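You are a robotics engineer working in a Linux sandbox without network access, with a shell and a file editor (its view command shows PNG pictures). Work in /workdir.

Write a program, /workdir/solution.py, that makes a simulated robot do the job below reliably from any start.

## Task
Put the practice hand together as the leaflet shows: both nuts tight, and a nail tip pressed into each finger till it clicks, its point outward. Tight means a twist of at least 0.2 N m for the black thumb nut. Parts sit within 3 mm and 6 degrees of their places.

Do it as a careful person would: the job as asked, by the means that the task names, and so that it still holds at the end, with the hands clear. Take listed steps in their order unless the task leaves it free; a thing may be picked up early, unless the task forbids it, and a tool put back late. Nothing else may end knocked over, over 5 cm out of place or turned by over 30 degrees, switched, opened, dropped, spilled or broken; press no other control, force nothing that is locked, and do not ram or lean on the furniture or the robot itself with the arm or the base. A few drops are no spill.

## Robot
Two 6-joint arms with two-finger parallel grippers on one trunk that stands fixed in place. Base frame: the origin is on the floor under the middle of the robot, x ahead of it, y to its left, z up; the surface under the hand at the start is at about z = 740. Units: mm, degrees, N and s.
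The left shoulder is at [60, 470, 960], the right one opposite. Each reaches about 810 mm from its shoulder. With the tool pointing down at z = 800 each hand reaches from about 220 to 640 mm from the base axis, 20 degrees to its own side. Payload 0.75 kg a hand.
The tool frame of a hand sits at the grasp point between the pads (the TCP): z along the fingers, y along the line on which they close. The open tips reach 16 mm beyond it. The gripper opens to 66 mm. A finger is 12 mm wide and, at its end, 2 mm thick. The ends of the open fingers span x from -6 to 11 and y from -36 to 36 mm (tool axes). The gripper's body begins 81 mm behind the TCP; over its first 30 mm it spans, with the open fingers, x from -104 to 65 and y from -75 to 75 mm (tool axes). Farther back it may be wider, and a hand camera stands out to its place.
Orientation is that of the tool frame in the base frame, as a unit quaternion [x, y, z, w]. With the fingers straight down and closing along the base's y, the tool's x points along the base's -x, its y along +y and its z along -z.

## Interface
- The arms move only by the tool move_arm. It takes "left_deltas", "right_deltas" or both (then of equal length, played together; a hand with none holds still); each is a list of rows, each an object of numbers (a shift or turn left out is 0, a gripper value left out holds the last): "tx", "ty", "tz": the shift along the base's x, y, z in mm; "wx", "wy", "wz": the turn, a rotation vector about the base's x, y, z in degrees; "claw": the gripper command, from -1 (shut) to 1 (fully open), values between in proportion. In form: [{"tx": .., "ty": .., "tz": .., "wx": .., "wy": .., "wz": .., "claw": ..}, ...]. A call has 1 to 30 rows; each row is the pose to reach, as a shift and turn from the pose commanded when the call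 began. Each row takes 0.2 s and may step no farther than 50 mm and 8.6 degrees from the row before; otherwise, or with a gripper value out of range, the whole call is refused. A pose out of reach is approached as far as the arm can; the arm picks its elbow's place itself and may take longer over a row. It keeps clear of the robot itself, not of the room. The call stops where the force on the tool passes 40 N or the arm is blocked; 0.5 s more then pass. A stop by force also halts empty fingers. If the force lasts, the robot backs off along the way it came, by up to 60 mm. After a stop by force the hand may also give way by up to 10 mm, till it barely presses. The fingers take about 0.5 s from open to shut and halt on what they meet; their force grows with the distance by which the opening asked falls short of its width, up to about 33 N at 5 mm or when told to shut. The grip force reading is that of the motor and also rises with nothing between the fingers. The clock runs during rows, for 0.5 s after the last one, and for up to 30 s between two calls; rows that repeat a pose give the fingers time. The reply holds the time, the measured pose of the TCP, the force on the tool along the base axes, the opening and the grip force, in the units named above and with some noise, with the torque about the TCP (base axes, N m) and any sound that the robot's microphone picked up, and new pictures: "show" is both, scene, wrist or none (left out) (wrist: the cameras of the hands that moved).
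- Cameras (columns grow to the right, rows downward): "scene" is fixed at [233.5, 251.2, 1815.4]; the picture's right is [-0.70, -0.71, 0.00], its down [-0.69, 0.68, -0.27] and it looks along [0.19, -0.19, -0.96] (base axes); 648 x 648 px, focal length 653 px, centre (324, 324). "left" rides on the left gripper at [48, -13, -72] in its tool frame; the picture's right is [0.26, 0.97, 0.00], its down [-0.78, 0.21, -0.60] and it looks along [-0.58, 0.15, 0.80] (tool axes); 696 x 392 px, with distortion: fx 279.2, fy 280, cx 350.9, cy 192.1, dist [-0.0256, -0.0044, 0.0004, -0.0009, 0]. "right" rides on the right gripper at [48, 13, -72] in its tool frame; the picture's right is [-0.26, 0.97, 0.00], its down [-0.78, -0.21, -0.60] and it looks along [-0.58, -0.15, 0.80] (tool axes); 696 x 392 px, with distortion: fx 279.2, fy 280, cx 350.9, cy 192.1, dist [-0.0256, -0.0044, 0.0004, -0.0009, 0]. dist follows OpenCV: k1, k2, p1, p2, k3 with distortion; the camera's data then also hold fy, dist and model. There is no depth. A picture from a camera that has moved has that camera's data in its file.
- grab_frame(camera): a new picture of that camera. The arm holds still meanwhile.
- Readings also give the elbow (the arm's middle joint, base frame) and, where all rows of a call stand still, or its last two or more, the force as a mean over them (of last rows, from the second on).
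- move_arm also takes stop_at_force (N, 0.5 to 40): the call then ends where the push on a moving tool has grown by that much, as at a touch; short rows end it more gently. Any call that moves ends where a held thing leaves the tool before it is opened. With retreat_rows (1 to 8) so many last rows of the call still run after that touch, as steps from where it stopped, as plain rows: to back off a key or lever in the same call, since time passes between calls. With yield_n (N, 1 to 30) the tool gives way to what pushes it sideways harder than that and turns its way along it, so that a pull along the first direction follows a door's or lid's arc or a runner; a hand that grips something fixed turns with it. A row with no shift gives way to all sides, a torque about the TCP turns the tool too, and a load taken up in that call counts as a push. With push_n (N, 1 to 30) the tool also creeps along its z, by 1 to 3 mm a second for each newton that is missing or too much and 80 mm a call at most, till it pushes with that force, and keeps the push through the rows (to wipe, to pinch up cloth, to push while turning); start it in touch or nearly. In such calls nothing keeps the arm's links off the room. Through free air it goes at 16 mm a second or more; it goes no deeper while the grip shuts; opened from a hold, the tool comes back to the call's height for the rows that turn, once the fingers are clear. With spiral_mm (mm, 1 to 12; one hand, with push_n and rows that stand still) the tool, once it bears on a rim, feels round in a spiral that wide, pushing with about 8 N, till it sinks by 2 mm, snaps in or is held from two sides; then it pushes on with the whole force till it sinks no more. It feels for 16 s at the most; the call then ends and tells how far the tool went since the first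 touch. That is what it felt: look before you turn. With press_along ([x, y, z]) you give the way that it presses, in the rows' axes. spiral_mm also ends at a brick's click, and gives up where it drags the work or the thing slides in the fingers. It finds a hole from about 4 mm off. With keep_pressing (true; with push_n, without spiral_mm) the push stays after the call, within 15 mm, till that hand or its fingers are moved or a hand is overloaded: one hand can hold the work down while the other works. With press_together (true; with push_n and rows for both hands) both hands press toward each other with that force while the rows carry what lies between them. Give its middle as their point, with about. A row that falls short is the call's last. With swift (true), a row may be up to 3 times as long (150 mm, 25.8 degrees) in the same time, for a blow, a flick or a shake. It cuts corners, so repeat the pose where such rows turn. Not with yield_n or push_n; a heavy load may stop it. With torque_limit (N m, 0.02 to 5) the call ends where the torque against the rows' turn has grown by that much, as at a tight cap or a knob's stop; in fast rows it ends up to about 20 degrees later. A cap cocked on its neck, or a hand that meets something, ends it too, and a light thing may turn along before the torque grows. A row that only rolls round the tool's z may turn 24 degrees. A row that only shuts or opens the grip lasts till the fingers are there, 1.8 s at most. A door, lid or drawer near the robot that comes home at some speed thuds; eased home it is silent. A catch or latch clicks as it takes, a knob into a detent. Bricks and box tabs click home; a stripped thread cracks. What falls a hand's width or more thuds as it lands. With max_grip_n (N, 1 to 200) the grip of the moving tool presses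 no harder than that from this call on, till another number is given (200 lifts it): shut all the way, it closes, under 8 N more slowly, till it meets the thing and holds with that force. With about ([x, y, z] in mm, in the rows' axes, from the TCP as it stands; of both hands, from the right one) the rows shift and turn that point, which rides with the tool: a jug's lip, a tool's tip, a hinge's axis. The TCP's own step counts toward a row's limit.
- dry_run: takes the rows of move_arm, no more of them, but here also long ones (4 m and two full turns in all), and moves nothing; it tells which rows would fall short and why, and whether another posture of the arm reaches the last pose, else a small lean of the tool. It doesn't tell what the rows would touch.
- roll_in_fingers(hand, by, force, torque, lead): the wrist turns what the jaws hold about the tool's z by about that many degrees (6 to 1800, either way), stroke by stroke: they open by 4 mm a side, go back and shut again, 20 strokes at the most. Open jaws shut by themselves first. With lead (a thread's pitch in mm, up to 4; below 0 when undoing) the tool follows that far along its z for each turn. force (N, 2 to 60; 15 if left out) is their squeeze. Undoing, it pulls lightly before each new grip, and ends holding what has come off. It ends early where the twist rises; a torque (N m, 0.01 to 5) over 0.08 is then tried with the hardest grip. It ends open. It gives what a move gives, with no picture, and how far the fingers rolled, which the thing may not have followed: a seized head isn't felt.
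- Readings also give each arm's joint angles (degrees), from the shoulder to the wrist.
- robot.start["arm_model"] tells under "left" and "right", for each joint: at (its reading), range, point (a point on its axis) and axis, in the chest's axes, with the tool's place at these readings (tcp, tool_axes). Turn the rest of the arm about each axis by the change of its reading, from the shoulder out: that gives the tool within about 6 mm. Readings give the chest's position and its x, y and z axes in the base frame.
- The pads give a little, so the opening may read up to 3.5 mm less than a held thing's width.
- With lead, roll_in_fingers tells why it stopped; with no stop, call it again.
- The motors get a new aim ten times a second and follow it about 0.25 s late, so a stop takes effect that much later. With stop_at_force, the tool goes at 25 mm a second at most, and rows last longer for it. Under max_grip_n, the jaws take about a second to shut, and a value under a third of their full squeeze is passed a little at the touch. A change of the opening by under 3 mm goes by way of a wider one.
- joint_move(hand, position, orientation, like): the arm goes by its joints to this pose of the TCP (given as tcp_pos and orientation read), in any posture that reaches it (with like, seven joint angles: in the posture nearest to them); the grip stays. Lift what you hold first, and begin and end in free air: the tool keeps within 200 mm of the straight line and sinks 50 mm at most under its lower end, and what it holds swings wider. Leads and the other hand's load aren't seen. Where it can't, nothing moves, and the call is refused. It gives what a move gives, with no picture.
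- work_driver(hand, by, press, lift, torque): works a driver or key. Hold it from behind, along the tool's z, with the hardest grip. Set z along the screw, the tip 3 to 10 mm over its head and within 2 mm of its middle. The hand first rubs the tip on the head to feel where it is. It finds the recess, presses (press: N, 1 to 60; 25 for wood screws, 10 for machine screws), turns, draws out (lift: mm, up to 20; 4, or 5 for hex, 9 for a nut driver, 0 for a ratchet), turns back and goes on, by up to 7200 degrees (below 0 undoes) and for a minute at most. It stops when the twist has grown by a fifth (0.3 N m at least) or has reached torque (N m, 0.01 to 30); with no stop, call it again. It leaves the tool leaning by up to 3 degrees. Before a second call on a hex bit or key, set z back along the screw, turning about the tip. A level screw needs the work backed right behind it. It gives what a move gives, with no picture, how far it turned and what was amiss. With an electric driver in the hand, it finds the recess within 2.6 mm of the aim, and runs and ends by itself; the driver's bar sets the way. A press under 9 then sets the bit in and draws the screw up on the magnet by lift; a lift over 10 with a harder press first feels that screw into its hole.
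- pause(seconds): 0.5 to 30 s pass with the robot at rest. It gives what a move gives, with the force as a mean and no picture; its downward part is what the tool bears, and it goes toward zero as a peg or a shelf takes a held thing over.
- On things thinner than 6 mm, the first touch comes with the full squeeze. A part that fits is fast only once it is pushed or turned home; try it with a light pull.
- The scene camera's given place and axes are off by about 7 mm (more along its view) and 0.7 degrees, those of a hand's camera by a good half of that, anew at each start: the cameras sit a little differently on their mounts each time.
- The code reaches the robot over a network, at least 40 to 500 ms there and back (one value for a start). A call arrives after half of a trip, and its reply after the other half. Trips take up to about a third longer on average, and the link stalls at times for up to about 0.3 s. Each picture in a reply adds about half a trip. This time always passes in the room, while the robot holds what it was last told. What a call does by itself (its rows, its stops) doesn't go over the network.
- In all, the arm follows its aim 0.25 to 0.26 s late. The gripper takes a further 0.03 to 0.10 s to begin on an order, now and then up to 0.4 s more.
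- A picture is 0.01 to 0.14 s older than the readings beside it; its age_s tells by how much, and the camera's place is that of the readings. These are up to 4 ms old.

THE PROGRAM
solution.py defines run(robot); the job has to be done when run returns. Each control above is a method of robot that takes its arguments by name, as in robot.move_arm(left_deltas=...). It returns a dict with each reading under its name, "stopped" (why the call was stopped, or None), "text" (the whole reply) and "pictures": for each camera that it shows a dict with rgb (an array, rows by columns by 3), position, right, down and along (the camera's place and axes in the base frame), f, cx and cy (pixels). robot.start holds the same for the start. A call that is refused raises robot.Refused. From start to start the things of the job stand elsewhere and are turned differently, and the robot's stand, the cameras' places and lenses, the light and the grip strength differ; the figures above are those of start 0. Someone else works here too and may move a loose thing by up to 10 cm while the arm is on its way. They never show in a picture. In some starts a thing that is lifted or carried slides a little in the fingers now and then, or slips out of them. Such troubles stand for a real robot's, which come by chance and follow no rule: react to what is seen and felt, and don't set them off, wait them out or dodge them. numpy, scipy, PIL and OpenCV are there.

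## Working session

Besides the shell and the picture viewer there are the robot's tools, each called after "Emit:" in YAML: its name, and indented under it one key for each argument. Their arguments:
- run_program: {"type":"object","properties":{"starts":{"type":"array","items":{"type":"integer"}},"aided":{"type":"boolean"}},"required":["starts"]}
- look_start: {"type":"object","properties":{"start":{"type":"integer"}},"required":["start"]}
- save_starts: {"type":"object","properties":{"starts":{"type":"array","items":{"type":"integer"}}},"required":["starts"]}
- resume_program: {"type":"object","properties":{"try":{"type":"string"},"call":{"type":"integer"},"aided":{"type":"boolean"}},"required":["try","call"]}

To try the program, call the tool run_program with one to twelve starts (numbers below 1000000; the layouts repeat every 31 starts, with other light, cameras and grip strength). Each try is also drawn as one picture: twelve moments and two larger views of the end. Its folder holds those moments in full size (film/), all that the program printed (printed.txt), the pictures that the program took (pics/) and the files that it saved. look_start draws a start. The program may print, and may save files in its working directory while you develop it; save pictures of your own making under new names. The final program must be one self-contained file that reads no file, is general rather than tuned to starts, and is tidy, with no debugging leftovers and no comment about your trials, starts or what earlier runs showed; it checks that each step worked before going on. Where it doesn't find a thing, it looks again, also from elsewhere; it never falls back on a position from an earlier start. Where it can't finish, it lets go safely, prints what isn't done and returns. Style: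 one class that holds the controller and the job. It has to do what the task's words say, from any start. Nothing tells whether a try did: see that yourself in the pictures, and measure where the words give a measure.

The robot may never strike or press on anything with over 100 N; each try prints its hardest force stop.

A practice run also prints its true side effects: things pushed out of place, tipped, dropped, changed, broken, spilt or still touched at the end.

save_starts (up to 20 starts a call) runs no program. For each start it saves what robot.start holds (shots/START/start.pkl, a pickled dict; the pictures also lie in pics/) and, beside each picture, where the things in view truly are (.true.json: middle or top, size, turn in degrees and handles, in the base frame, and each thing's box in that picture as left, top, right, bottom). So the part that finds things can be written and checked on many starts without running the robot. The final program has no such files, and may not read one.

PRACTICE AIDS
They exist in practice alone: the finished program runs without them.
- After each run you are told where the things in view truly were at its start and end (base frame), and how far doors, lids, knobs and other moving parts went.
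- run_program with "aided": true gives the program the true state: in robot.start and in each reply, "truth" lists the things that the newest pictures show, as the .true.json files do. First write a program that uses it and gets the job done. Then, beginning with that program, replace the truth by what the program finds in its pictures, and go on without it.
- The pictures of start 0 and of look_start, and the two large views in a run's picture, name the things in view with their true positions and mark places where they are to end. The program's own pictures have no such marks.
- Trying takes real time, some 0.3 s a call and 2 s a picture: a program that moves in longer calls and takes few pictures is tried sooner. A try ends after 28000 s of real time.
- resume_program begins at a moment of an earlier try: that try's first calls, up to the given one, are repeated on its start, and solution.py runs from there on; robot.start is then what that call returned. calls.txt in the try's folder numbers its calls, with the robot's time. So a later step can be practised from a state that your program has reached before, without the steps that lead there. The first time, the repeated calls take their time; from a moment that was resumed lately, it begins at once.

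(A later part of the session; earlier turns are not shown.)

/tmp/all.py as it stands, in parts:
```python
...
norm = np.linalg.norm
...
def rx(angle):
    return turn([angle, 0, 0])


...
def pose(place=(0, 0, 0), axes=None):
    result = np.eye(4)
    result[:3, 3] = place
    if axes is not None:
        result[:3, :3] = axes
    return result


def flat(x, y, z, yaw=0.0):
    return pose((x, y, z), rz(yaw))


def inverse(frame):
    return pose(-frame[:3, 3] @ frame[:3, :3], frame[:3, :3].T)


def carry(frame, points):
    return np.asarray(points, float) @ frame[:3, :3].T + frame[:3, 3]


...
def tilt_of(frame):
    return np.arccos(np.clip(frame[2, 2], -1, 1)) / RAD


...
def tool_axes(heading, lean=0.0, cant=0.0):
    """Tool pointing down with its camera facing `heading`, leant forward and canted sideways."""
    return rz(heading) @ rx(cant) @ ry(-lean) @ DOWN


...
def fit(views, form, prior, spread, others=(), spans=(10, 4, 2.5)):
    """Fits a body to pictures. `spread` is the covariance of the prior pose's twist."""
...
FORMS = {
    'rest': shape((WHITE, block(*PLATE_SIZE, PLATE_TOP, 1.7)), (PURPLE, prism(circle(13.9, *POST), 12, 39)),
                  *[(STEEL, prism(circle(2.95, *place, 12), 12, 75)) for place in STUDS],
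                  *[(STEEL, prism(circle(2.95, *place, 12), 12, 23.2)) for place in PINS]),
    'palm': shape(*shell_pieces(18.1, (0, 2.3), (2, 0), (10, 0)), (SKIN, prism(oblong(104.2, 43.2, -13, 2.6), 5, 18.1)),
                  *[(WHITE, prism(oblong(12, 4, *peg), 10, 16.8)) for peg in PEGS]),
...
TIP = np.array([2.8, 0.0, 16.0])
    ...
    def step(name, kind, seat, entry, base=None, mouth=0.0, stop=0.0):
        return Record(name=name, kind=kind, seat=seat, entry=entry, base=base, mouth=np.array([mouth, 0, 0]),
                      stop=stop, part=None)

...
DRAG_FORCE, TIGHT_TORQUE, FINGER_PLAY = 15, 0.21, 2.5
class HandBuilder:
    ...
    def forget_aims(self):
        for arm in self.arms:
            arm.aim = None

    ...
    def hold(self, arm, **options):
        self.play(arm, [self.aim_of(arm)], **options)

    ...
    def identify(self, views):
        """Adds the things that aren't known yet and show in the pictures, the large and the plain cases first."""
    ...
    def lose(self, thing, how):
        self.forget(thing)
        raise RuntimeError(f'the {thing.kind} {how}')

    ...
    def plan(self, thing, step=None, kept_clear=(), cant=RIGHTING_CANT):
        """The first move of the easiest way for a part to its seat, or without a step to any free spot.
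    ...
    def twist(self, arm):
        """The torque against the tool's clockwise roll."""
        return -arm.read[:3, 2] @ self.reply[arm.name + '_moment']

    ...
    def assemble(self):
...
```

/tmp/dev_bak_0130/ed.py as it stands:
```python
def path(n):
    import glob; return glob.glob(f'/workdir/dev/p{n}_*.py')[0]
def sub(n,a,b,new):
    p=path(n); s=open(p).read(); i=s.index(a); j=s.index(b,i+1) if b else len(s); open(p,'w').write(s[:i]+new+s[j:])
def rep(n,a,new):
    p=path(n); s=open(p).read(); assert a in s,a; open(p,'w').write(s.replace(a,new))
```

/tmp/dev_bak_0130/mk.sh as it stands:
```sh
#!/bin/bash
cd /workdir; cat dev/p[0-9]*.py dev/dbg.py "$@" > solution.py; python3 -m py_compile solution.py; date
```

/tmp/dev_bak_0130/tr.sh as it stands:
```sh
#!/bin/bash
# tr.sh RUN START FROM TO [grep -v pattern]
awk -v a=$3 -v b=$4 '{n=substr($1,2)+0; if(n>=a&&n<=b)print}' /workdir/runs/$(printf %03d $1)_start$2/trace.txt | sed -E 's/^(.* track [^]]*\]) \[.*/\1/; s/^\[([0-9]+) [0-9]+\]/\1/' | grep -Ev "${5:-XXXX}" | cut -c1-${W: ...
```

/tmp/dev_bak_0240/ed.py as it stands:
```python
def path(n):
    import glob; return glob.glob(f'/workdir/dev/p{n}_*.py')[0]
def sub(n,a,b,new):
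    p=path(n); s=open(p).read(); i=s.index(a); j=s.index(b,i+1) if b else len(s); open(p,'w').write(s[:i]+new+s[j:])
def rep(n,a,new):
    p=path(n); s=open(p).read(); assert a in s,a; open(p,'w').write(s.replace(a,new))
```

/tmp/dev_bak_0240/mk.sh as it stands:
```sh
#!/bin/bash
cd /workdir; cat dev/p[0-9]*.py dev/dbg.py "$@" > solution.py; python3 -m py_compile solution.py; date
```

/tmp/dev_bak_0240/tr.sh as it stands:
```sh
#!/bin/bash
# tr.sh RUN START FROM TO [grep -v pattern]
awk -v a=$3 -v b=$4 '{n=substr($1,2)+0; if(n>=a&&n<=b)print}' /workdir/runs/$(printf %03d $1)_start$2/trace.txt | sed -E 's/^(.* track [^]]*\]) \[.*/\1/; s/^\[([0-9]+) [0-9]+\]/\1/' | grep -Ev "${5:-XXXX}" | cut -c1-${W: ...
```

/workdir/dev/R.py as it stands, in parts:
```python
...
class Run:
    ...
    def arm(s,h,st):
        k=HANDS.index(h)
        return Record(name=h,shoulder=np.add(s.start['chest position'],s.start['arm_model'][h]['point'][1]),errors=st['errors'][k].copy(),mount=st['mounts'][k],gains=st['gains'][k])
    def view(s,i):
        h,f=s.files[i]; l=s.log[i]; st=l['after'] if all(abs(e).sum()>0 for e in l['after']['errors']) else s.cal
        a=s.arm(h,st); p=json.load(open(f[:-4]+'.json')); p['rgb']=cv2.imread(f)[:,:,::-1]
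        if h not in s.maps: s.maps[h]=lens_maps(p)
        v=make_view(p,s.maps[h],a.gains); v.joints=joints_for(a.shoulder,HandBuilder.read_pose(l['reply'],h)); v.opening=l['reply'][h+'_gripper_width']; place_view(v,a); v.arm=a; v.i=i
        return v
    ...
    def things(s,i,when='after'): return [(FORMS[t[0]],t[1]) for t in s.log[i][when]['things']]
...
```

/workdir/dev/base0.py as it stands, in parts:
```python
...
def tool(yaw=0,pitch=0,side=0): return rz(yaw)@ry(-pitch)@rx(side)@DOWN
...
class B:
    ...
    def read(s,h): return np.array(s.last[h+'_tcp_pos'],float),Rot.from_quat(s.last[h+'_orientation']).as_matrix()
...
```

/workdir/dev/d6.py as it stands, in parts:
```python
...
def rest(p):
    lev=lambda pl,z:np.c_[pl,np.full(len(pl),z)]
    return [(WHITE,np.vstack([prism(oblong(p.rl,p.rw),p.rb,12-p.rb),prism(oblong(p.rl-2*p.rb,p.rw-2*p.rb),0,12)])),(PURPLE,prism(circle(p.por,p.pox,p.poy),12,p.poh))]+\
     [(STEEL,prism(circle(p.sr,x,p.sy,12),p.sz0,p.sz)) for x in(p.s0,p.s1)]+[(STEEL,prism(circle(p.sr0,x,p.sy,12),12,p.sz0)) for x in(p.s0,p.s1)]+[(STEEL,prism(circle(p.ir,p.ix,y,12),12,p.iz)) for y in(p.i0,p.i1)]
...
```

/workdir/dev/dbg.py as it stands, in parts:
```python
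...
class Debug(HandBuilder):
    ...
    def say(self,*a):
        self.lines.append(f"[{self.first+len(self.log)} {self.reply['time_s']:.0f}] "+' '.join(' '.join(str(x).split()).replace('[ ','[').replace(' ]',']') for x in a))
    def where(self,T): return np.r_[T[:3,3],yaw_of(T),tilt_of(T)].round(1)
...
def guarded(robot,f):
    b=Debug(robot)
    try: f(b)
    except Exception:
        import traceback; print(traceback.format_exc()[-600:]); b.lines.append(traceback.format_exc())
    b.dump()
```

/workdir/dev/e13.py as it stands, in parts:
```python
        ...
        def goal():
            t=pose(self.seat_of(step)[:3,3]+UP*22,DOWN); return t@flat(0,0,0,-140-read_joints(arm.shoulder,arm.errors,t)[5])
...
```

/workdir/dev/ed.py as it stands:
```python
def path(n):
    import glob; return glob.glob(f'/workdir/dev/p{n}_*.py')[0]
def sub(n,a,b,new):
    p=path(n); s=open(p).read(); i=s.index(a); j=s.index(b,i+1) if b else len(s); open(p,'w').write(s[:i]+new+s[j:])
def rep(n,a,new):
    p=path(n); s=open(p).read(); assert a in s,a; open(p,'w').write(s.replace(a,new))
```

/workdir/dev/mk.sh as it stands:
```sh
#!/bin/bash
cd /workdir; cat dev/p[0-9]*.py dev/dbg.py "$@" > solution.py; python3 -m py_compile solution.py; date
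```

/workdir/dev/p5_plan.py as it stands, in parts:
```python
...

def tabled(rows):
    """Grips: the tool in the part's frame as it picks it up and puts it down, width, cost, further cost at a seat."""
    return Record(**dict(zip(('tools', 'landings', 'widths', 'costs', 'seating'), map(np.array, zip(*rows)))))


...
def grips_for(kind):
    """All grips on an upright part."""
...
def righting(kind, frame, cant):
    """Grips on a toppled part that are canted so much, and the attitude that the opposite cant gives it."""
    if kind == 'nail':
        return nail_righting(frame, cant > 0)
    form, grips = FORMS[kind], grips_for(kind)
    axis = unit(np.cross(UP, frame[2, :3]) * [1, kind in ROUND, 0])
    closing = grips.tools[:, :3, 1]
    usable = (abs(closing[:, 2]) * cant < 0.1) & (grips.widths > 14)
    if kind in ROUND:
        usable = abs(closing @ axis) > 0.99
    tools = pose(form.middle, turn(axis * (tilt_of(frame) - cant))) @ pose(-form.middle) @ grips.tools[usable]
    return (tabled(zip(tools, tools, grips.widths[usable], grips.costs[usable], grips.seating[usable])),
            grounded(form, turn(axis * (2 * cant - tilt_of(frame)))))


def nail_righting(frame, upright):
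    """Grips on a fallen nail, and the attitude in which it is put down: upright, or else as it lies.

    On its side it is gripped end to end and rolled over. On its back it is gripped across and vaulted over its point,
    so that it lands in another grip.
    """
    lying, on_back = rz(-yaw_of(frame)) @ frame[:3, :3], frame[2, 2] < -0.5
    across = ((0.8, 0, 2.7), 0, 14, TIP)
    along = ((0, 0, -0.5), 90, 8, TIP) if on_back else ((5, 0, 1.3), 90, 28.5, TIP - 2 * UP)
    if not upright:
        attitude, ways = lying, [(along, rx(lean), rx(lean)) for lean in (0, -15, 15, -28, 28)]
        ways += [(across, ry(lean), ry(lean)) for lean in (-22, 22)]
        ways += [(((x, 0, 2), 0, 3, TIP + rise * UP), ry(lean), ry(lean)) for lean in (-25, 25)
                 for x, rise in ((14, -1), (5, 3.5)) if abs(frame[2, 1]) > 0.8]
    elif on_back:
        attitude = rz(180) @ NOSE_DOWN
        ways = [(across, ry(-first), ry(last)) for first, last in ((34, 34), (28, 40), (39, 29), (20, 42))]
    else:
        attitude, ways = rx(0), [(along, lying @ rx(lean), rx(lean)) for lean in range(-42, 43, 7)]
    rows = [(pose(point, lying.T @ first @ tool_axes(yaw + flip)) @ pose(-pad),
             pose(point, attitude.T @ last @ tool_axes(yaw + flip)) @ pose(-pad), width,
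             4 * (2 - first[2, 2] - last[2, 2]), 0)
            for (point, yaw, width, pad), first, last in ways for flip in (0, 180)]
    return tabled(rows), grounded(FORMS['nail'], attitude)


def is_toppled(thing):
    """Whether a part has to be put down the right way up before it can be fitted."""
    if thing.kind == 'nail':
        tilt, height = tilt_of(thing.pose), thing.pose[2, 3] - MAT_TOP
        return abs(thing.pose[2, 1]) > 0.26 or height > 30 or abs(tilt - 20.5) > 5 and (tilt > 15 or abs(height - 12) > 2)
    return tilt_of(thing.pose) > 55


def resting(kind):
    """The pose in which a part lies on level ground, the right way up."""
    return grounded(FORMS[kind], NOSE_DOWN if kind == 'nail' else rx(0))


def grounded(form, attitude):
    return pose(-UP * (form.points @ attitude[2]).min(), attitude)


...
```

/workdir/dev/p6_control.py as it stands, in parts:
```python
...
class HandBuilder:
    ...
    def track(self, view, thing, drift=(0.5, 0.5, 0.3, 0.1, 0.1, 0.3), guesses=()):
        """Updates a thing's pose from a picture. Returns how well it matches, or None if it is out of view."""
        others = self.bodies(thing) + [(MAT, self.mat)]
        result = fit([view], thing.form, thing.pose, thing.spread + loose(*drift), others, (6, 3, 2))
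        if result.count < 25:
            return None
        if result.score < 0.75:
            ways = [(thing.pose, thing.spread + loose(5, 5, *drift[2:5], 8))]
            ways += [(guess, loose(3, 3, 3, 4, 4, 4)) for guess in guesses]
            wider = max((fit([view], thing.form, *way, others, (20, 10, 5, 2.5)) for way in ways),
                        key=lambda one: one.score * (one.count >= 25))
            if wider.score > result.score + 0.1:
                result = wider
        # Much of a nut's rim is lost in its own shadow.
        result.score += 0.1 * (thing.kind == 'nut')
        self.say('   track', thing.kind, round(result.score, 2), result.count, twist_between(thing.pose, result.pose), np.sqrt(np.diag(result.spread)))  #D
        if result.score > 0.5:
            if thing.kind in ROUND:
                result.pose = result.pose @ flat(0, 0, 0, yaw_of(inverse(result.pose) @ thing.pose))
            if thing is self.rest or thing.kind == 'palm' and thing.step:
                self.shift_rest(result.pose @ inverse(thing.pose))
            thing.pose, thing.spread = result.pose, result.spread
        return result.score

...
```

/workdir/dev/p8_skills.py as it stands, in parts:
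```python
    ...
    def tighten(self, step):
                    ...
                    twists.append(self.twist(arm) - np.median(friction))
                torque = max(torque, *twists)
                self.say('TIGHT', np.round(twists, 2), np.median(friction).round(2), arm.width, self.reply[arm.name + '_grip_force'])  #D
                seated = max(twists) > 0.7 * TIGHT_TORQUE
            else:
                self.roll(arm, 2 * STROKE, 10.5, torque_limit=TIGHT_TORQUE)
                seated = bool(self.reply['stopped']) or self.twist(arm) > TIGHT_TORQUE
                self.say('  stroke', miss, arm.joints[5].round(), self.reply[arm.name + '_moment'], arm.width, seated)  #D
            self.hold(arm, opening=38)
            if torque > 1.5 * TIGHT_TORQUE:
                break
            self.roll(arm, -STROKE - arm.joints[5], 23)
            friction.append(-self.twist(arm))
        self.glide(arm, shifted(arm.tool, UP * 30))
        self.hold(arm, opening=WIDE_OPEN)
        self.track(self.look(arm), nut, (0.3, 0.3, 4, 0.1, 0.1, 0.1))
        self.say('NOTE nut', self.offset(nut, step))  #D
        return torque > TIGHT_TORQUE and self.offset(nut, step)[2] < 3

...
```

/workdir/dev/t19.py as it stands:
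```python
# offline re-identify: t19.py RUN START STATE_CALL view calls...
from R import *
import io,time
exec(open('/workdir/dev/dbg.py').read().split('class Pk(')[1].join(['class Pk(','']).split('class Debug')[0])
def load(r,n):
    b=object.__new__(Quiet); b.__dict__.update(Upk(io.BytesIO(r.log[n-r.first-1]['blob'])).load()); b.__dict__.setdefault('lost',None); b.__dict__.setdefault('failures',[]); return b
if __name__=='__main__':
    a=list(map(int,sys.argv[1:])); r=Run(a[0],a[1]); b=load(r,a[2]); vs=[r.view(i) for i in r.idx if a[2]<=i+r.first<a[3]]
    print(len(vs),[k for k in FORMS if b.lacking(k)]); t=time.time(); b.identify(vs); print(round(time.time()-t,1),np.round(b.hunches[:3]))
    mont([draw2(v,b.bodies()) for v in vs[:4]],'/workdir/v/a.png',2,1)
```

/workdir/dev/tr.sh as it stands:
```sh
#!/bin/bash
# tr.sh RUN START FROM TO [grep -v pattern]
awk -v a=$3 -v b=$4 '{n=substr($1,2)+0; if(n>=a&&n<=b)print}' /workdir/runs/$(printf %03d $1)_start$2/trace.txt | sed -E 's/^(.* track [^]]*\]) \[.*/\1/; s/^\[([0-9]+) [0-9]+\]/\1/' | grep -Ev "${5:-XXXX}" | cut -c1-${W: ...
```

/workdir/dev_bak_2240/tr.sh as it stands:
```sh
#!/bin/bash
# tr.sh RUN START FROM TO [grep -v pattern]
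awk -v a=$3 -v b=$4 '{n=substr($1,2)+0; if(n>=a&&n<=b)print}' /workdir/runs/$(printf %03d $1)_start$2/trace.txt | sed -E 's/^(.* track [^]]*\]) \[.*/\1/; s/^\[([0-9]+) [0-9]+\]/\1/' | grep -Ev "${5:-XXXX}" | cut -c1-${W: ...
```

View /workdir/v/a.png

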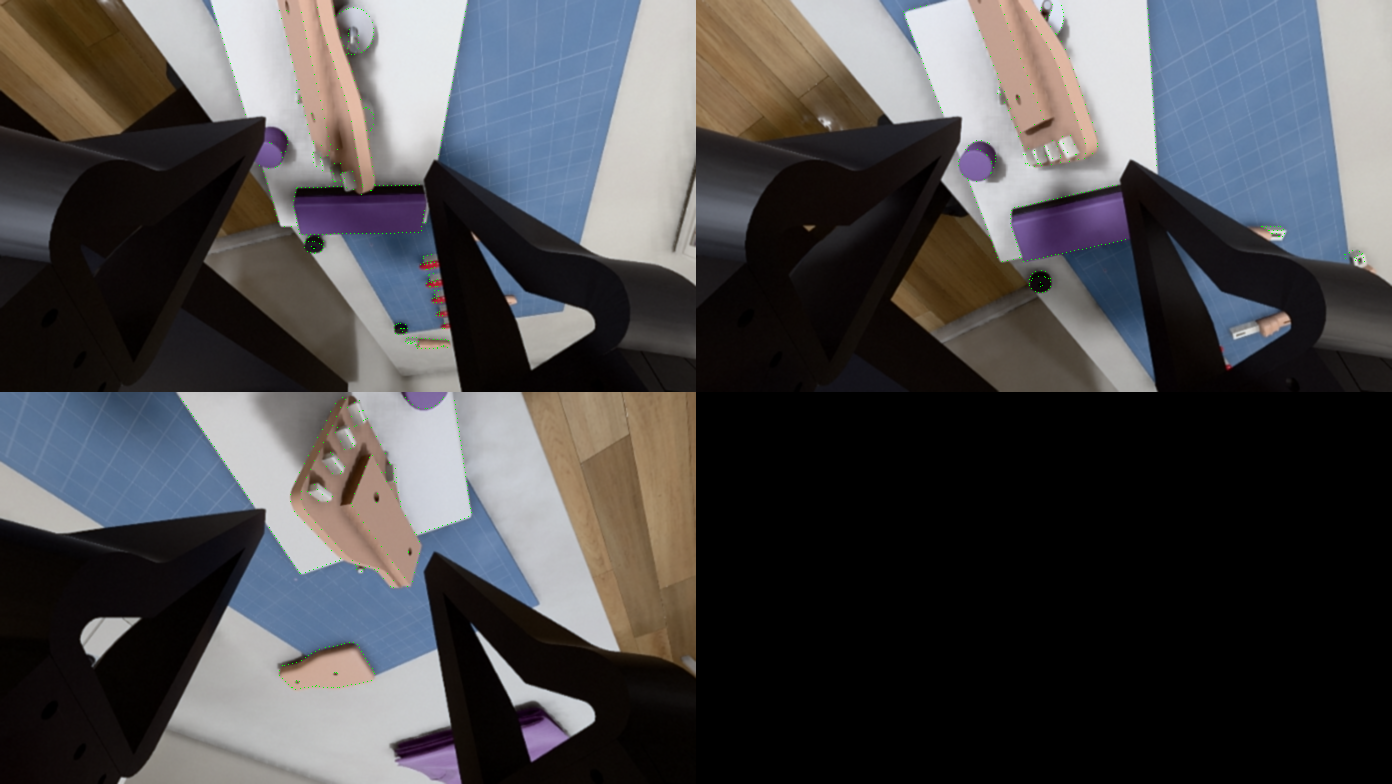

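```bash
cd /workdir/dev; grep -n "def tool_axes" -A6 p*.py | head -12; python3 - <<'EOF'
from ed import *
rep(5,"""

def tabled(rows):""","""# Where they may pinch the rim of a part that stands on edge: places along it, place across it, and its thickness.
RIMS = {'palm': ((24, 38), 31, 10), 'dome': ((5, 25), 30, 14), 'bolster': ((0, -25, 25), 8, 28)}


def tabled(rows):""")
rep(5,"""        return nail_righting(frame, cant > 0)
""","""        return nail_righting(frame, cant > 0)
    if kind in RIMS:
        return rim_righting(kind, np.sign(frame[2, 1])) if cant else (grips_for(kind), resting(kind))
""")
rep(5,"""def nail_righting(frame, upright):""",'''def rim_righting(kind, side):
    """Grips on the upper rim of a part that stands on edge, and an attitude from which it falls flat."""
    places, across, thickness = RIMS[kind]
    rows = [(pose((x, side * across, thickness / 2), rx(-90 * side) @ tool_axes(flip, lean)) @ pose(-TIP), thickness,
             abs(x) / 40 + (lean / 30) ** 2, 0) for x in places for flip in (0, 180) for lean in range(-45, 46, 15)]
    return tabled([(row[0], *row) for row in rows]), grounded(FORMS[kind], rx(42 * side))


def nail_righting(frame, upright):''')
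rep(5,"""    return tilt_of(thing.pose) > 55""","""    return abs(thing.pose[2, 1]) > 0.7 if thing.kind in RIMS else tilt_of(thing.pose) > 55""")
EOF
sed -n 38,50p p5_plan.py | cut -c1-130
cat > t51.py <<'EOF'
from t19 import *
r=Run(34,235); b=load(r,289); vs=[r.view(i) for i in r.idx if 289<=i+r.first<296]; b.identify(vs)
th=b.things[-1]; st=[s for s in b.steps if s.kind=='palm'][0]
m=b.plan(th,st); print(m.cost,m.arm.name,carry(m.grip,TIP),tilt_of(th.pose@m.grip),b.where(m.goal),tilt_of(m.goal@m.landing), m.width)
EOF
python3 t51.py; cat res.py; cat e15.py; cat dbg.py
```

```text
p1_arm.py:175:def tool_axes(heading, lean=0.0, cant=0.0):
p1_arm.py-176-    """Tool pointing down with its camera facing `heading`, leant forward and canted sideways."""
p1_arm.py-177-    return rz(heading) @ rx(cant) @ ry(-lean) @ DOWN
p1_arm.py-178-
p1_arm.py-179-
p1_arm.py-180-def camera_mount(arm, errors):
p1_arm.py-181-    return twisted(arm.mount, errors[MOUNT])
    **{kind: [((10 - length / 2, 0, 3.5), 0, 13.2, 0), ((6 - length / 2, 0, 3.5), 0, 13.2, 0.4),
              ((tang + 10 - length / 2, 0, 7.5), 0, width, 0.3), ((length / 2 - 32, 0, 7), 0, width, 0.4),
              ((tang + 10 - length / 2, 0, 9.5), 0, width, 1.5)]
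       for kind, (length, width, tang) in FINGERS.items()},
    'nail': [((0.8, 0, 0.5), 0, 14, 0)],
    'rest': [(place, yaw, width, 0) for place, width in HANDLES for yaw in range(0, 180, 30)],
}
# Where they may pinch the rim of a part that stands on edge: places along it, place across it, and its thickness.
RIMS = {'palm': ((24, 38), 31, 10), 'dome': ((5, 25), 30, 14), 'bolster': ((0, -25, 25), 8, 28)}


def tabled(rows):
    """Grips: the tool in the part's frame as it picks it up and puts it down, width, cost, further cost at a seat."""
found palm 0.79 [430.7 115.1 796.6 -99.2 62.5]
1.9205069374583161 left [24. 31.  5.] 139.37514902692212 [552.5 474.4 769.5 150.3  42. ] 130.26550983135036 10
# usage: res.py RUN START CALL  -> appends the saved state to solution.py
import sys,pickle,zlib,base64
sys.path.insert(0,'/workdir/dev')
from L import rundir
d=pickle.load(open(rundir(sys.argv[1],sys.argv[2])+'/log.pkl','rb')); n=int(sys.argv[3])
blob=d['log'][n-d['first']-1]['blob']
open('/workdir/solution.py','a').write('\nRESUME=%r\n'%base64.b85encode(zlib.compress(pickle.dumps((n,d['start'],blob,d['log'][n-d['first']-1]['aims'])))))
def run(robot): guarded(robot,lambda b:b.assemble())


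import pickle, time, io, zlib, base64
np.set_printoptions(precision=2,suppress=True,linewidth=250)
RESUME=None
class Proxy:
    def __init__(s,robot,b): s.robot=robot; s.b=b; s.start=robot.start; s.Refused=robot.Refused
    def __getattr__(s,name):
        def f(**kw):
            b=s.b; b.snap()
            r=getattr(s.robot,name)(**kw)
            b.log.append(dict(control=name,kw={k:(v[-1:]+[len(v)] if 'deltas' in k else v) for k,v in kw.items()},reply={k:v for k,v in r.items() if k!='pictures'},pics=list(r.get('pictures',{})),before=b.state() if r.get('pictures') else None,aims=[getattr(a,'aim',None) for a in b.arms]))
            extra=[l for l in r['text'].split('\n') if not l.startswith(('left_','right_','chest','time_s','left joints','right joints','stopped','truth','picture','stops so')) and l.strip()]
            if extra and name!='grab_frame': b.say('  TEXT',*[e.replace('approached as far as the arm can','') for e in extra])
            return r
        return f
class Pk(pickle.Pickler):
    def persistent_id(s,o):
        if isinstance(o,Record):
            for k,v in FORMS.items():
                if o is v: return k
class Upk(pickle.Unpickler):
    def persistent_load(s,k): return FORMS[k]
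class Debug(HandBuilder):
    def __init__(self,robot):
        self.log=[]; self.lines=[]; self.t0=time.time(); self.first=0
        if RESUME:
            self.first,self.st,blob,aims=pickle.loads(zlib.decompress(base64.b85decode(RESUME)))
            self.__dict__.update(Upk(io.BytesIO(blob)).load()); self.robot=Proxy(robot,self)
            for a in self.arms:
                p=self.st['pictures'][a.name]; a.maps=lens_maps(dict(p,rgb=np.zeros(p['rgb'],np.uint8)))
            for a,m in zip(self.arms,aims): a.aim=m
            self.note(robot.start)
        else:
            self.st={k:v for k,v in robot.start.items() if k!='pictures'}; self.st['pictures']={h:dict(p,rgb=p['rgb'].shape) for h,p in robot.start['pictures'].items()}
            super().__init__(Proxy(robot,self))
    def say(self,*a):
        self.lines.append(f"[{self.first+len(self.log)} {self.reply['time_s']:.0f}] "+' '.join(' '.join(str(x).split()).replace('[ ','[').replace(' ]',']') for x in a))
    def where(self,T): return np.r_[T[:3,3],yaw_of(T),tilt_of(T)].round(1)
    def snap(self):
        if not self.log: return
        if self.log[-1]['pics']: self.log[-1]['after']=self.state()
        maps=[a.maps for a in self.arms]
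        for a in self.arms: a.maps=None
        f=io.BytesIO(); Pk(f).dump({k:v for k,v in self.__dict__.items() if k not in('robot','log','lines','t0','first','st','reply','views')})
        for a,m in zip(self.arms,maps): a.maps=m
        self.log[-1]['blob']=f.getvalue()
    def state(self):
        return dict(mat=self.mat,errors=[a.errors.copy() for a in self.arms],gains=[a.gains.copy() for a in self.arms],mounts=[a.mount for a in self.arms],
            things=[(t.kind,t.pose.copy(),t.spread.copy(),t.step and t.step.name,[a.name for a in self.arms if a.held is t]) for t in self.things])
    def dump(self):
        self.snap()
        if self.log: self.log[-1]['after']=self.state()
        pickle.dump(dict(start=self.st,log=self.log,first=self.first),open('log.pkl','wb')); open('trace.txt','w').write('\n'.join(self.lines)+'\n')
        print('wall',round(time.time()-self.t0),'cpu',round(time.process_time()))
def guarded(robot,f):
    b=Debug(robot)
    try: f(b)
    except Exception:
        import traceback; print(traceback.format_exc()[-600:]); b.lines.append(traceback.format_exc())
    b.dump()
```

```bash
cd /workdir/dev; W=150 bash tr.sh 34 221 695 790 approach | head -40; echo; W=150 bash tr.sh 34 231 654 700 approach | head -14; echo;  W=150 bash tr.sh 34 233 728 770 approach | head -14
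```

```text
696 MOVE nail of the index finger 0.1 right [0.8 0. 0.5] [0. 0. 180.] [359.8 -4.8 796.4 -118.3 0.4] 
698 track nail 0.99 82 [0.68 0.37 -0.54 -0.04 0.58 -0.3]
704 closed 0.0 24.9 [-3.6 0.23 -3.72 -0.03 -0.02 0.09]
704 TROUBLE the nail is not properly in the jaws
712 found nail 0.94 [434.2 -157.2 759.2 177.5 2.4]
712 MOVE nail of the index finger 0.9 right [0.8 0. 0.5] [0. 0. 180.] [359.8 -4.8 796.4 -118.3 0.4] 
714 track nail 0.98 82 [-0.05 0.21 -0.68 -0.01 1.37 -0.01]
720 closed 0.0 24.7 [-2.39 0.84 -2.34 -0.03 0.2 -0.15]
720 TROUBLE the nail is not properly in the jaws
728 found nail 0.95 [433.2 -158. 759.2 179. 3.8]
728 MOVE nail of the index finger 1.7 right [0.8 0. 0.5] [0. 0. 180.] [359.8 -4.8 796.4 -118.3 0.4] 
730 track nail 0.98 83 [-0.07 0.54 -0.66 -0.11 1.09 -0.01]
736 closed 0.0 24.7 [-1.92 -0.45 -2.59 -0.29 0.01 0.2]
736 TROUBLE the nail is not properly in the jaws
744 found nail 0.89 [433.5 -157.7 759.1 179.2 4.6]
744 MOVE nail of the index finger 2.5 right [0.8 0. 0.5] [0. 0. 180.] [359.8 -4.8 796.4 -118.3 0.4] 
746 track nail 0.99 80 [0.29 0.33 -0.66 -0.2 1.29 -0.7]
752 closed 12.7 32.1 [-0.82 0.2 -0.77 -0.04 0.33 0.09]
755 track nail 0.91 71 [0.38 0.74 -0.06 -0.4 0.09 0.04]
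755 crept [0.04 0.01 0.84]
755 track medium finger 0.96 95 [1.16 3.99 -0.19 -0.02 -0.1 2.07]
760 enter [0.39 0.46 6.86] [-4.1 -7.7 1.6]
761 press 3 [0. -0. 0.] -> [-0.5 -1.32 3.75] [-2.7 -4.4 3.9] 12.9
762 press 7 [-0.5 -1.32 3.75] -> [-0.5 -1.55 2.66] [-1.6 -4.1 6.7] 12.7
763 press 12 [-0.5 -1.55 2.66] -> [-0.67 -0.78 1.72] [-0.2 -1. 9.7] 12.7
764 press 16 [-0.67 -0.78 1.72] -> [-0.23 -0.92 1.04] [-0.1 0.3 14.7] 12.7
765 press 20 [-0.23 -0.92 1.04] -> [-0.43 -0.7 -0.45] [1.1 3.2 14.7] 12.9
766 TEXT heard: snap
766 press 24 [-0.43 -0.7 -0.45] -> [-0.54 -0.84 -2.34] [-2. -2.1 17.5] 12.7
766 seated [-0.54 -0.84 -2.34]
770 MOVE nail of the middle finger 0.1 right [0.8 0. 0.5] [0. 0. 180.] [390.3 -25.5 796.7 -106.7 0.6] 
772 track nail 0.99 81 [0.97 0.73 -0.57 0.07 0.67 -0.28]
778 closed 12.7 32.6 [-0.18 -0.03 0.15 0.01 -0.08 -0.18]
781 track nail 0.95 66 [0.07 0.3 -0.07 -0.31 0.07 0.41]
781 crept [-0.16 0.01 -0.07]
781 track long finger 0.93 100 [0.23 3.32 -0.22 0.12 -0.28 -0.23]
786 enter [-0.1 -0.13 6.58] [-5.8 -7.2 1.7]
787 press 3 [0. -0. 0.] -> [-0.3 -0.33 4.] [3. 2.6 4.4] 12.7
788 press 7 [-0.3 -0.33 4.] -> [-0.05 -0.31 2.57] [1.8 3.6 8.4] 12.7
789 TEXT heard: snap

655 MOVE nail of the index finger 0.1 right [0.8 0. 0.5] [0. 0. 180.] [370.8 -46.7 796.9 -118.8 0.4] 
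657 track nail 0.99 77 [0.78 -0.25 -0.4 -0.05 0.42 -0.15]
662 closed 0.0 26.0 [-2.53 -0.33 -3.79 -0.22 0.05 0.17]
662 TROUBLE the nail is not properly in the jaws
670 found nail 0.98 [435.2 -218.7 758.4 177.8 2.3]
670 MOVE nail of the index finger 0.9 right [0.8 0. 0.5] [0. 0. 180.] [370.8 -46.7 796.9 -118.8 0.4] 
672 track nail 0.99 78 [0.13 -0.14 -0.4 -0. 0.78 -0.22]
678 closed 12.7 33.5 [-1.14 0.65 0.22 0.32 -0.26 -0.11]
681 track nail 0.93 63 [0.23 0.56 0.09 0.31 -0.25 0.03]
681 crept [0.51 0.07 -0.27]
681 track medium finger 0.95 107 [1.28 0.29 -0.37 0.03 -0.09 1.41]
686 enter [0.45 0.69 6.9] [-3.9 -4.4 1.]
687 press 3 [0. -0. 0.] -> [-0.12 -0.4 5.21] [-3. -2.8 4.3] 12.7
688 press 7 [-0.12 -0.4 5.21] -> [-0.2 -0.59 3.99] [-2.1 -2.6 5.6] 12.7

729 MOVE nail of the index finger 0.2 right [0.8 0. 0.5] [0. 0. 180.] [340.7 -86.1 799.4 -96.8 1.4] 
731 track nail 0.99 89 [0.78 -0.13 -0.44 -0.01 0.5 0.89]
736 closed 12.3 33.3 [-1.09 1.12 -0.64 0.22 0.18 0.]
736 TROUBLE the nail is not properly in the jaws
744 found nail 0.94 [410.5 -285.5 758.9 -179.4 3.1]
744 MOVE nail of the index finger 1.0 right [0.8 0. 0.5] [0. 0. 180.] [340.7 -86.1 799.4 -96.8 1.4] 
746 track nail 0.99 87 [0.12 -0.51 -0.46 -0.04 0.92 -0.71]
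752 closed 12.7 32.9 [-1.11 -0.76 0.13 -0.07 -0.02 0.14]
755 track nail 0.81 81 [0.12 0.71 -0.21 -1.21 0.43 0.88]
755 crept [0.37 -0.05 0.13]
755 track medium finger 0.94 107 [1.58 -1.66 -0.93 0.43 -0.05 1.88]
761 enter [0.72 0.88 5.5] [-3.7 -3.6 1.6]
762 press 3 [0. -0. 0.] -> [0.07 -0.21 3.58] [-1.2 -0.6 3.4] 12.7
763 press 7 [0.07 -0.21 3.58] -> [0.07 -0.39 2.98] [1.8 2.5 6.7] 12.7
```

```bash
cd /workdir/dev; W=170 bash tr.sh 34 236 335 372 approach | head -30; echo; W=170 bash tr.sh 34 236 600 640 approach | head -30; echo;  W=150 bash tr.sh 34 237 340 400 approach | head -30; echo;  W=190 bash tr.sh 34 237 488 510 | head -14
```

```text
336 track medium finger 0.72 129 [-0.44 0.31 -1.2 0.85 -0.81 -0.75]
336 crept [0.54 0.07 0.56]
336 track palm 0.59 64 [-1.36 0.22 -0.23 0.04 -0.07 1.28]
343 enter [0.78 0.29 8.01] [-6.6 -9.3 2.4]
344 press 3 [0.78 0.29 8.01] -> [-0.41 -1.14 3.41] [-2. -2.7 1.5] 12.0
346 track medium finger 0.81 35 [2.47 5.25 25.04 -42.01 23.77 -1.64]
346 in [-3.2 -4.97 -3.72] [-41.8 23.85 -1.7] [3.8 6.2 6.1] 12.0
349 TROUBLE the index finger has shifted in the jaws
350 TEXT right hand out of reach, : row 2 (row 2: the arm can't take that pose from this posture; short by 3.0 mm and 2.0 degrees)
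350 TROUBLE an arm fell short of its pose
356 NOTE vault 48 [-0.7 0.3 -0.3] 12.0 [0.8 0.6 1.1] [0, 0, 0]
361 track medium finger 0.84 186 [2.29 -1.92 -0.76 0.1 -0.33 4.35]
361 MOVE index finger 2.4 right [-36.75 0. 3.5] [28. -0. 178.] [422.5 13.9 785.9 -122.2 0.4] 
363 track medium finger 0.87 179 [0.3 0.31 -0.56 -0.36 -0.61 -0.32]
368 closed 12.0 24.8 [0.58 0.04 -0.31 -0.1 0.06 0.23]
371 track medium finger 0.72 127 [-0.02 -0.12 -0.8 0.9 -0.21 0.15]
371 crept [-0.1 0.03 0.63]
371 track palm 0.5 61 [0.39 1.07 -0.1 -0. 0.04 -0.31]

600 TIGHT [0. 0.23 0.02] 0.05 0.0 17.4
610 TIGHT [0. -0.01 0.04] 0.05 20.4 25.1
615 TROUBLE stopped in row 6 (left hand): the held thing left the tool; the commanded pose is now the measured one
620 track rest 0.59 105 [-1.3 6.51 -0.02 0.02 0.03 2.19]
628 stroke [5.27 0.25 -22.5] -139.0 [-0.1, -0.03, -0.08] 23.5 True

341 track rest 0.94 73 [-0.96 0.21 0.18 -0.01 0.02 -0.12]
341 final 0.83 [-0.43 -0.35 0.81 0.01 0.78 1.17]
341 MOVE ring finger 1.3 right [-36.75 0. 3.5] [16. -0. 179.] [408.2 -16.1 785.3 -94.8 0.4] 
343 track medium finger 0.87 193 [1.35 0.27 -0.17 0.24 0.07 -0.17]
348 closed 12.2 22.5 [-0.07 0.2 -0.96 0.11 -0.11 -0.04]
351 track medium finger 0.8 31 [2.07 15.21 36.27 -62.4 3.79 0.28]
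351 TROUBLE the ring finger has shifted in the jaws
353 track medium finger 0.71 132 [-9.13 -12.76 -35.93 55.3 -30.01 -1.77]
359 track medium finger 0.91 175 [-1.96 0.77 0.21 -0.41 -0.48 0.47]
359 MOVE ring finger 1.3 right [-36.75 0. 3.5] [16. -0. 179.] [408.2 -16.1 785.3 -94.8 0.4] 
361 track medium finger 0.93 184 [-0.01 0.34 0.06 0.15 -0.17 -0.26]
366 closed 12.2 21.8 [0.14 -0.68 -0.02 0.08 -0.15 -0.13]
369 track medium finger 0.79 44 [3.47 17.61 35.28 -64.31 5.15 -0.85]
369 TROUBLE the ring finger has shifted in the jaws
371 track medium finger 0.71 136 [-10.44 -13.11 -33.78 52.31 -29.9 -0.16]
378 track medium finger 0.91 172 [-2.01 0.54 0.07 -0.29 -0.08 0.41]
384 found medium finger 0.95 [534.2 -173.7 747.6 -119.8 0.8]
384 MOVE ring finger 1.3 right [-36.75 0. 3.5] [0. 10. 0.] [408.2 -16.1 785.3 -94.8 0.4] 
387 track medium finger 0.93 195 [0.43 0.09 -0.66 0.87 -0.85 -0.01]
394 closed 12.2 21.7 [-0.99 -0.96 0.38 0.12 0.3 -0.15]
397 track medium finger 0.91 127 [0.03 0.59 -0.59 0.44 0.15 -0.17]
397 crept [-0.75 0.1 -0.2]
397 track palm 0.77 127 [-0.49 -0.41 -0.32 0.01 0.08 -0.8]

489 track rest 0.92 111 [0.32 0.01 -0.1 -0.02 -0.09 -0.04]
489 final 0.86 [0.25 -0.32 0.34 0.49 -0.1 -0.35]
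489 MOVE rear nut 0.9 left [0. 0. 6.] [-21. 9. 134.] [419.3 126.8 807.4 -130.1 0.] 
492 track nut 1.09 120 [0.08 0.41 -0.52 0.27 -0.02 -0.51]
499 approach [1.5 0.8 -8.5] [0.4 1. -4.7] [-1.1 0.9 -3.9] [-2.7 1. -2.8] [-3.1 1.1 -2.5] [1.2 0.4 0.3]
499 TROUBLE the jaws did not get round the nut
501 MOVE rear nut 1.1 left [0. 0. 6.] [-9. -16. -59.] [419.3 126.8 807.4 19.9 0.] 
503 track nut 0.94 153 [-0.34 0.18 0.05 1.75 0.55 -0.5]
507 approach [1.9 -1. -8.1] [0.9 -0.8 -2.4] [-0.7 -0.7 -0.9] [0. 0. -0.1]
508 closed 25.0 22.4 [-0.47 1.11 -0.52 0.2 0.2 -0.01]
```

```bash
cd /workdir/dev; W=170 bash tr.sh 34 236 585 660 | head -30; echo; W=170 bash tr.sh 34 221 695 755 | grep -A1 approach; cat t44.py | head -40
```

```text
586 approach [3. -1.2 -7.7] [1.1 -1. -2.1] [-0.6 -0.6 -0.3] [-0.1 -0.2 -0.2]
589 stroke [-3.95 -0.17 -4.85] -56.0 [0.04, -0.07, -0.1] 23.5 True
596 approach [2.5 0. -7.5] [0.7 0.1 -2.4] [-0.4 -0.1 -0.4] [0.1 -0.2 0.]
600 TIGHT [0. 0.23 0.02] 0.05 0.0 17.4
606 approach [2.8 -0.6 -7.3] [1.1 -0.6 -3.3] [-0.4 -0.5 0.3] [0. 0.2 0.]
610 TIGHT [0. -0.01 0.04] 0.05 20.4 25.1
615 TROUBLE stopped in row 6 (left hand): the held thing left the tool; the commanded pose is now the measured one
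620 track rest 0.59 105 [-1.3 6.51 -0.02 0.02 0.03 2.19]
625 approach [3.7 -0.2 -7.1] [1.1 -0.1 -2.3] [-0.3 -0.2 -0.1] [-0.1 -0. -0.1]
628 stroke [5.27 0.25 -22.5] -139.0 [-0.1, -0.03, -0.08] 23.5 True
635 approach [3.5 0.7 -7.6] [1.5 -0. -1.9] [-0.4 -0.5 -0.1] [0.1 -0.1 -0.1]
643 TIGHT [0. 0.36 0.36 0.24 -0.03 0.2 -0.13] 0.1 20.8 25.4
647 track nut 1.02 149 [-0.52 0.46 -5.29 -0.03 0.13 0.11]
647 NOTE nut [-0.67 0.21 0.86]
647 MOVE front nut 2.5 right [0. 0. 6.] [-43. 18. 129.] [483.1 81.4 808.3 118.6 0.2] 
651 track nut 0.83 148 [1.02 0.44 0.17 -0.23 -0.08 -0.66]
657 approach [1.6 1.2 -7.1] [1.5 1.2 -3.4] [2.3 1.2 0.4] [1.2 0.9 0.1] [0.3 0.6 -0.3] [0. 0.2 0.7]
658 closed 23.3 24.7 [-0.22 -0.06 -0.29 0.02 0.24 0.68]

703 approach [4. -1. -7.3] [1.9 -0.7 -0.9] [-1.3 0. -1.] [-1.4 0.4 -0.3] [-0.2 -0. 0.1]
704 closed 0.0 24.9 [-3.6 0.23 -3.72 -0.03 -0.02 0.09]
--
719 approach [2.7 -0.6 -8.] [-0.1 -0.2 -2.3] [-0.7 0.1 -0.9] [-0.8 0.2 -0.8] [-0.2 0.1 -0.2]
720 closed 0.0 24.7 [-2.39 0.84 -2.34 -0.03 0.2 -0.15]
--
735 approach [2.5 -0.7 -8.5] [1.2 -0.7 -1.6] [0.3 -0.6 -0.8] [-0.4 -0. -0.2] [-0.1 0.2 -0.1]
736 closed 0.0 24.7 [-1.92 -0.45 -2.59 -0.29 0.01 0.2]
--
751 approach [2.6 -0.2 -7.8] [1.4 -0.1 -2.2] [0.3 0.1 -1.1] [0.1 0.2 -0.8] [-0. 0.1 0.2]
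752 closed 12.7 32.1 [-0.82 0.2 -0.77 -0.04 0.33 0.09]
# nail picks: width, force, lateral drag, truth tilt, outcome
import sys,re,glob,pickle,numpy as np
rows=[]
for run in sys.argv[1:]:
  for d in sorted(glob.glob(f'/workdir/runs/{int(run):03d}_start*')):
    T=open(d+'/trace.txt').read().split('\n'); L=pickle.load(open(d+'/log.pkl','rb'))['log']
    idx=[i for i,l in enumerate(T) if 'MOVE' in l]+[len(T)]
    out=[]
    for a,b in zip(idx,idx[1:]):
        if 'MOVE nail' not in T[a] or 'relay' in T[a]: continue
        seg=T[a:b]; cl=[l for l in seg if 'closed' in l]
        if not cl: continue
        nums=lambda s:[float(x) for x in re.findall(r'-?\d+\.?\d*(?:e-?\d+)?',s)]
        n=nums(cl[0]); call=int(n[0]); w,f=n[2:4]; dy=n[5]; dz=n[6]
        ap=[l for l in seg if 'approach' in l][0]; m=nums(ap)[-6:-3]
        tr=[l for l in seg if 'track nail' in l]
        tilt=None; sc=None
        if len(tr)>1:
            c=int(nums(tr[1])[0]); sc=nums(tr[1])[2]; t=L[c-1]['reply'].get('truth')
            if t:
                t=[x for x in t if 'nail' in x['name'] and x['centre'][2]>805]
                if t: tilt=t[0]['tilt']
        tries=sum('enter' in l for l in seg); ok=any('snap' in l for l in seg)
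        out.append(f"{w}/{f:.0f} y{dy:+.1f} z{dz:+.1f} t{tilt} n{tries}{'' if ok else 'X'}")
    if out: print(d.split('/')[-1].replace('_start',':'),' | '.join(out))
```

```bash
cd /workdir/dev; cat > t52.py <<'EOF'
# nail picks from holder: approach miss z, closed move, width, crept
import sys,re,glob,numpy as np
nums=lambda s:[float(x) for x in re.findall(r'-?\d+\.?\d*(?:e-?\d+)?',s)]
rows=[]
for run in sys.argv[1:]:
  for d in sorted(glob.glob(f'/workdir/runs/{int(run):03d}_start*')):
    T=open(d+'/trace.txt').read().split('\n')
    idx=[i for i,l in enumerate(T) if 'MOVE' in l]+[len(T)]
    out=[]
    for a,b in zip(idx,idx[1:]):
        if 'MOVE nail' not in T[a] or 'relay' in T[a]: continue
        seg=T[a:b]; cl=[l for l in seg if 'closed' in l]
        if not cl: continue
        n=nums(cl[0]); w=n[2]; dz=n[6]
        m=nums([l for l in seg if 'approach' in l][0])[-6:-3]
        cr=[nums(l)[-1] for l in seg if 'crept' in l][:1]
        tries=sum('enter' in l for l in seg); ok=any('snap' in l for l in seg)
        last=[nums(l)[2] for l in seg if ' press ' in l][-1:]
        out.append(f"{m[2]:+.1f}>{dz:+.1f} w{w} c{cr[0] if cr else ''} {'' if tries==1 else 'n%d'%tries}{int(last[0]) if ok and last else 'X'}")
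    if out: print(d.split('/')[-1].replace('_start',':'),' | '.join(out))
EOF
python3 t52.py 32 34
```

```text
032:122 -0.2>+0.4 w12.6 c 24 | +0.2>+0.2 w12.8 c 16 | +0.7>+1.2 w12.8 c 20 | -0.7>-0.7 w12.8 c 12 | -0.5>-0.1 w12.8 c 7
032:124 -0.7>-0.6 w12.8 c n7X | -0.7>-1.0 w13.0 c 16 | -0.7>-0.9 w12.6 c 16 | -0.7>-0.7 w12.8 c 16 | -0.5>-0.4 w12.8 c 16 | -0.2>+0.2 w13.0 c 7
032:125 +0.5>+0.4 w12.5 c 20 | -0.3>-0.6 w12.5 c 16 | -0.8>-0.8 w12.5 c 20 | -0.5>-0.5 w12.7 c n416 | -0.2>-0.1 w12.5 c 16
032:129 -0.5>-0.5 w12.7 c 16 | +0.1>+0.5 w12.7 c 28 | -0.5>-0.3 w12.7 c 16 | -0.4>-0.4 w12.7 c 16 | -0.7>-1.0 w12.7 c 16
032:131 -0.3>+0.2 w12.8 c 16 | -0.2>-0.4 w12.5 c 16 | -0.8>-0.6 w12.2 c X | -0.9>-0.5 w12.8 c 20 | -0.4>-0.5 w12.8 c 20 | -0.2>-0.5 w12.8 c X
032:132 -0.1>+0.1 w12.7 c 16 | -0.7>-0.5 w12.7 c 16 | -0.6>-0.5 w12.7 c n420 | +0.1>-0.9 w13.0 c 16 | -0.8>-0.4 w12.7 c 16
032:134 -0.5>-0.4 w12.7 c 12 | -0.0>-0.0 w12.7 c 16 | -0.3>-0.5 w12.8 c 16 | -0.4>-0.4 w12.7 c 28 | +0.0>-0.5 w12.8 c 28
032:136 -0.5>+0.1 w13.0 c 16 | -0.3>-0.3 w13.0 c 16 | +0.1>+0.4 w13.0 c 16 | -0.3>+0.0 w12.8 c 16 | -0.8>-0.8 w13.0 c 20
032:137 -0.7>-0.8 w12.8 c n224 | -0.8>-0.9 w12.8 c 16 | -0.3>-0.3 w12.8 c 16 | +0.2>+0.1 w12.6 c 28 | -0.1>-0.1 w12.8 c 16
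032:139 -0.2>-0.5 w12.6 c n216 | +0.0>+0.2 w12.6 c 20 | -0.7>-0.7 w12.6 c 16 | -0.2>-0.2 w12.8 c 20 | -0.8>-0.9 w12.8 c 16
032:178 +0.8>+0.7 w12.5 c 16 | +0.3>+0.1 w12.7 c 20 | -0.9>-0.9 w12.5 c 16 | -0.2>+0.1 w12.7 c 28 | +0.4>-0.0 w12.7 c X | -0.1>+0.4 w12.7 c n11X | -0.4>-0.5 w12.7 c 16
034:219 -0.5>-0.3 w12.8 c0.28 12 | -0.3>+0.4 w12.8 c-0.53 16 | -0.3>-0.4 w12.8 c0.58 16 | -0.1>-0.5 w12.8 c0.12 16 | -0.6>-0.2 w12.8 c0.03 16
034:220 +0.3>-0.1 w12.9 c0.07 16 | -0.7>-0.8 w12.7 c0.76 16 | -0.6>-0.5 w12.9 c0.58 20 | -0.6>-0.8 w12.9 c0.48 n212 | -0.4>-0.3 w12.7 c-0.08 n216
034:221 -0.9>-1.2 w12.7 c0.94 16 | -0.3>-3.7 w0.0 c n0X | -0.8>-2.3 w0.0 c n0X | -0.2>-2.6 w0.0 c n0X | -0.8>-0.8 w12.7 c0.84 24 | +0.6>+0.1 w12.7 c-0.07 12 | -0.1>+0.1 w12.5 c-0.06 16 | +0.0>-0.9 w12.7 c0.75 16
034:224 -0.3>-0.3 w12.5 c0.27 16 | -0.2>-0.2 w12.5 c0.26 20 | -0.4>+0.2 w12.8 c-0.48 16 | -0.9>-0.8 w12.8 c0.89 16 | -0.3>-0.3 w12.5 c0.16 12
034:226 -0.7>-0.9 w12.6 c0.68 12 | -0.7>-0.2 w12.9 c0.6 16 | -0.2>-0.1 w12.9 c0.22 16 | -0.7>-0.5 w12.9 c0.48 16 | -0.6>-0.7 w12.9 c0.5 16
034:228 -0.4>-0.3 w12.7 c0.48 16 | +0.1>-0.0 w12.7 c0.2 12 | +0.1>+0.2 w12.7 c-0.47 16 | -0.7>-0.8 w13.0 c0.53 16 | -0.7>-0.7 w13.0 c-0.11 16
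034:231 -0.9>-0.0 w12.7 c0.28 16 | -0.6>-3.8 w0.0 c n0X | -0.6>+0.2 w12.7 c-0.27 16 | -0.3>-0.0 w12.7 c0.03 16 | -0.4>-0.0 w12.7 c-0.14 n216 | -0.9>-1.1 w12.7 c1.33 16
034:233 -0.5>-0.6 w12.8 c0.45 16 | -0.6>-0.6 w12.3 c n0X | +0.1>+0.1 w12.7 c0.13 16 | -0.8>-0.8 w12.7 c0.24 16 | -0.4>-0.1 w12.7 c-0.14 16 | +0.4>+0.3 w12.7 c-0.52 12
034:236 +0.1>-0.1 w12.8 c0.28 7 | +0.5>-0.2 w12.8 c0.06 16 | -0.4>+0.5 w12.8 c-0.13 12 | -0.8>-0.9 w12.8 c0.35 20 | -0.5>-0.1 w12.6 c-0.57 28
034:237 +0.2>+0.5 w12.8 c-0.04 16 | -0.7>-0.7 w12.8 c0.81 16 | +0.0>-0.4 w12.8 c0.08 16 | -0.3>-0.1 w12.8 c0.26 16 | +0.3>+0.3 w12.8 c-0.11 16
```

```bash
cd /workdir/dev; python3 - <<'EOF'
from ed import *
rep(6,"""            wider = max((fit([view], thing.form, *way, others, (20, 10, 5, 2.5)) for way in ways),
                        key=lambda one: one.score * (one.count >= 25))
            if wider.score > result.score + 0.1:
                result = wider
""","""            enough = max(25, 0.8 * result.score * result.count)
            result = max([result] + [fit([view], thing.form, *way, others, (20, 10, 5, 2.5)) for way in ways],
                         key=lambda one: one.score * (one.count >= enough) + 0.1 * (one is result))
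""")
rep(8,"""            self.hold(arm, opening=38)
            if torque > 1.5 * TIGHT_TORQUE:
                break
""","""            if torque > 1.5 * TIGHT_TORQUE:
                break
            if arm.width < 15:
                raise RuntimeError(f'the jaws slid off the {step.name}')
            self.hold(arm, opening=38)
""")
rep(8,"""            friction.append(-self.twist(arm))
        self.glide""","""            friction.append(-self.twist(arm))
        self.hold(arm, opening=38)
        self.glide""")
EOF
cat > e21.py <<'EOF'
class Dropper(Debug):
    """practice only: opens the jaws in mid-carry to exercise the recovery"""
    def lift(self,move):
        super().lift(move)
        d=self.__dict__
        if 'rng' not in d: self.rng=np.random.default_rng(int(abs(self.mat[0,3])*1000)); self.dropped=set()
        if self.done not in self.dropped and move.turn is not None:
            self.dropped.add(self.done)
            self.armed=self.rng.random()<{'nail':0.15,'riser':0.4,'nut':0.5,'palm':0.8,'dome':0.8,'bolster':0.8}.get(move.thing.kind,0.35)
    def call(self,control,**kw):
        arm=next((a for a in self.arms if a.held),None); rows=arm and kw.get(arm.name+'_deltas')
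        if rows and getattr(self,'armed',False) and 4<len(rows)<30:
            self.armed=False; k=int(self.rng.integers(int(0.35*len(rows)),len(rows)-1))
            rows[k]['claw']=min((arm.width+9)/33-1,1); kw[arm.name+'_deltas']=rows[:k+3]
            thing,arm.held=arm.held,None
            try: super().call(control,**kw)
            except RuntimeError: pass
            thing.pose=arm.tool@thing.local; self.forget_aims()
            T=[t for t in self.reply.get('truth') or [] if 'rest' not in t['name'] and thing.kind.split()[-1][:4] in t['name'].replace('thumb nut','nut')]
            t=min(T,key=lambda t:norm(t['centre'][:2]-thing.pose[:2,3]),default={})
            self.say('NOTE DROP',thing.kind,(inverse(self.rest.pose)@thing.pose)[:3,3].round(),t.get('centre'),t.get('tilt'))
            self.lose(thing,'dropped')
        super().call(control,**kw)
def run(robot):
    global Debug
    Debug=Dropper
    guarded(robot,lambda b:b.assemble())
EOF
bash mk.sh dev/e21.py; cd ..; python3 -c "import solution"
```

```text
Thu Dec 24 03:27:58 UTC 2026
```

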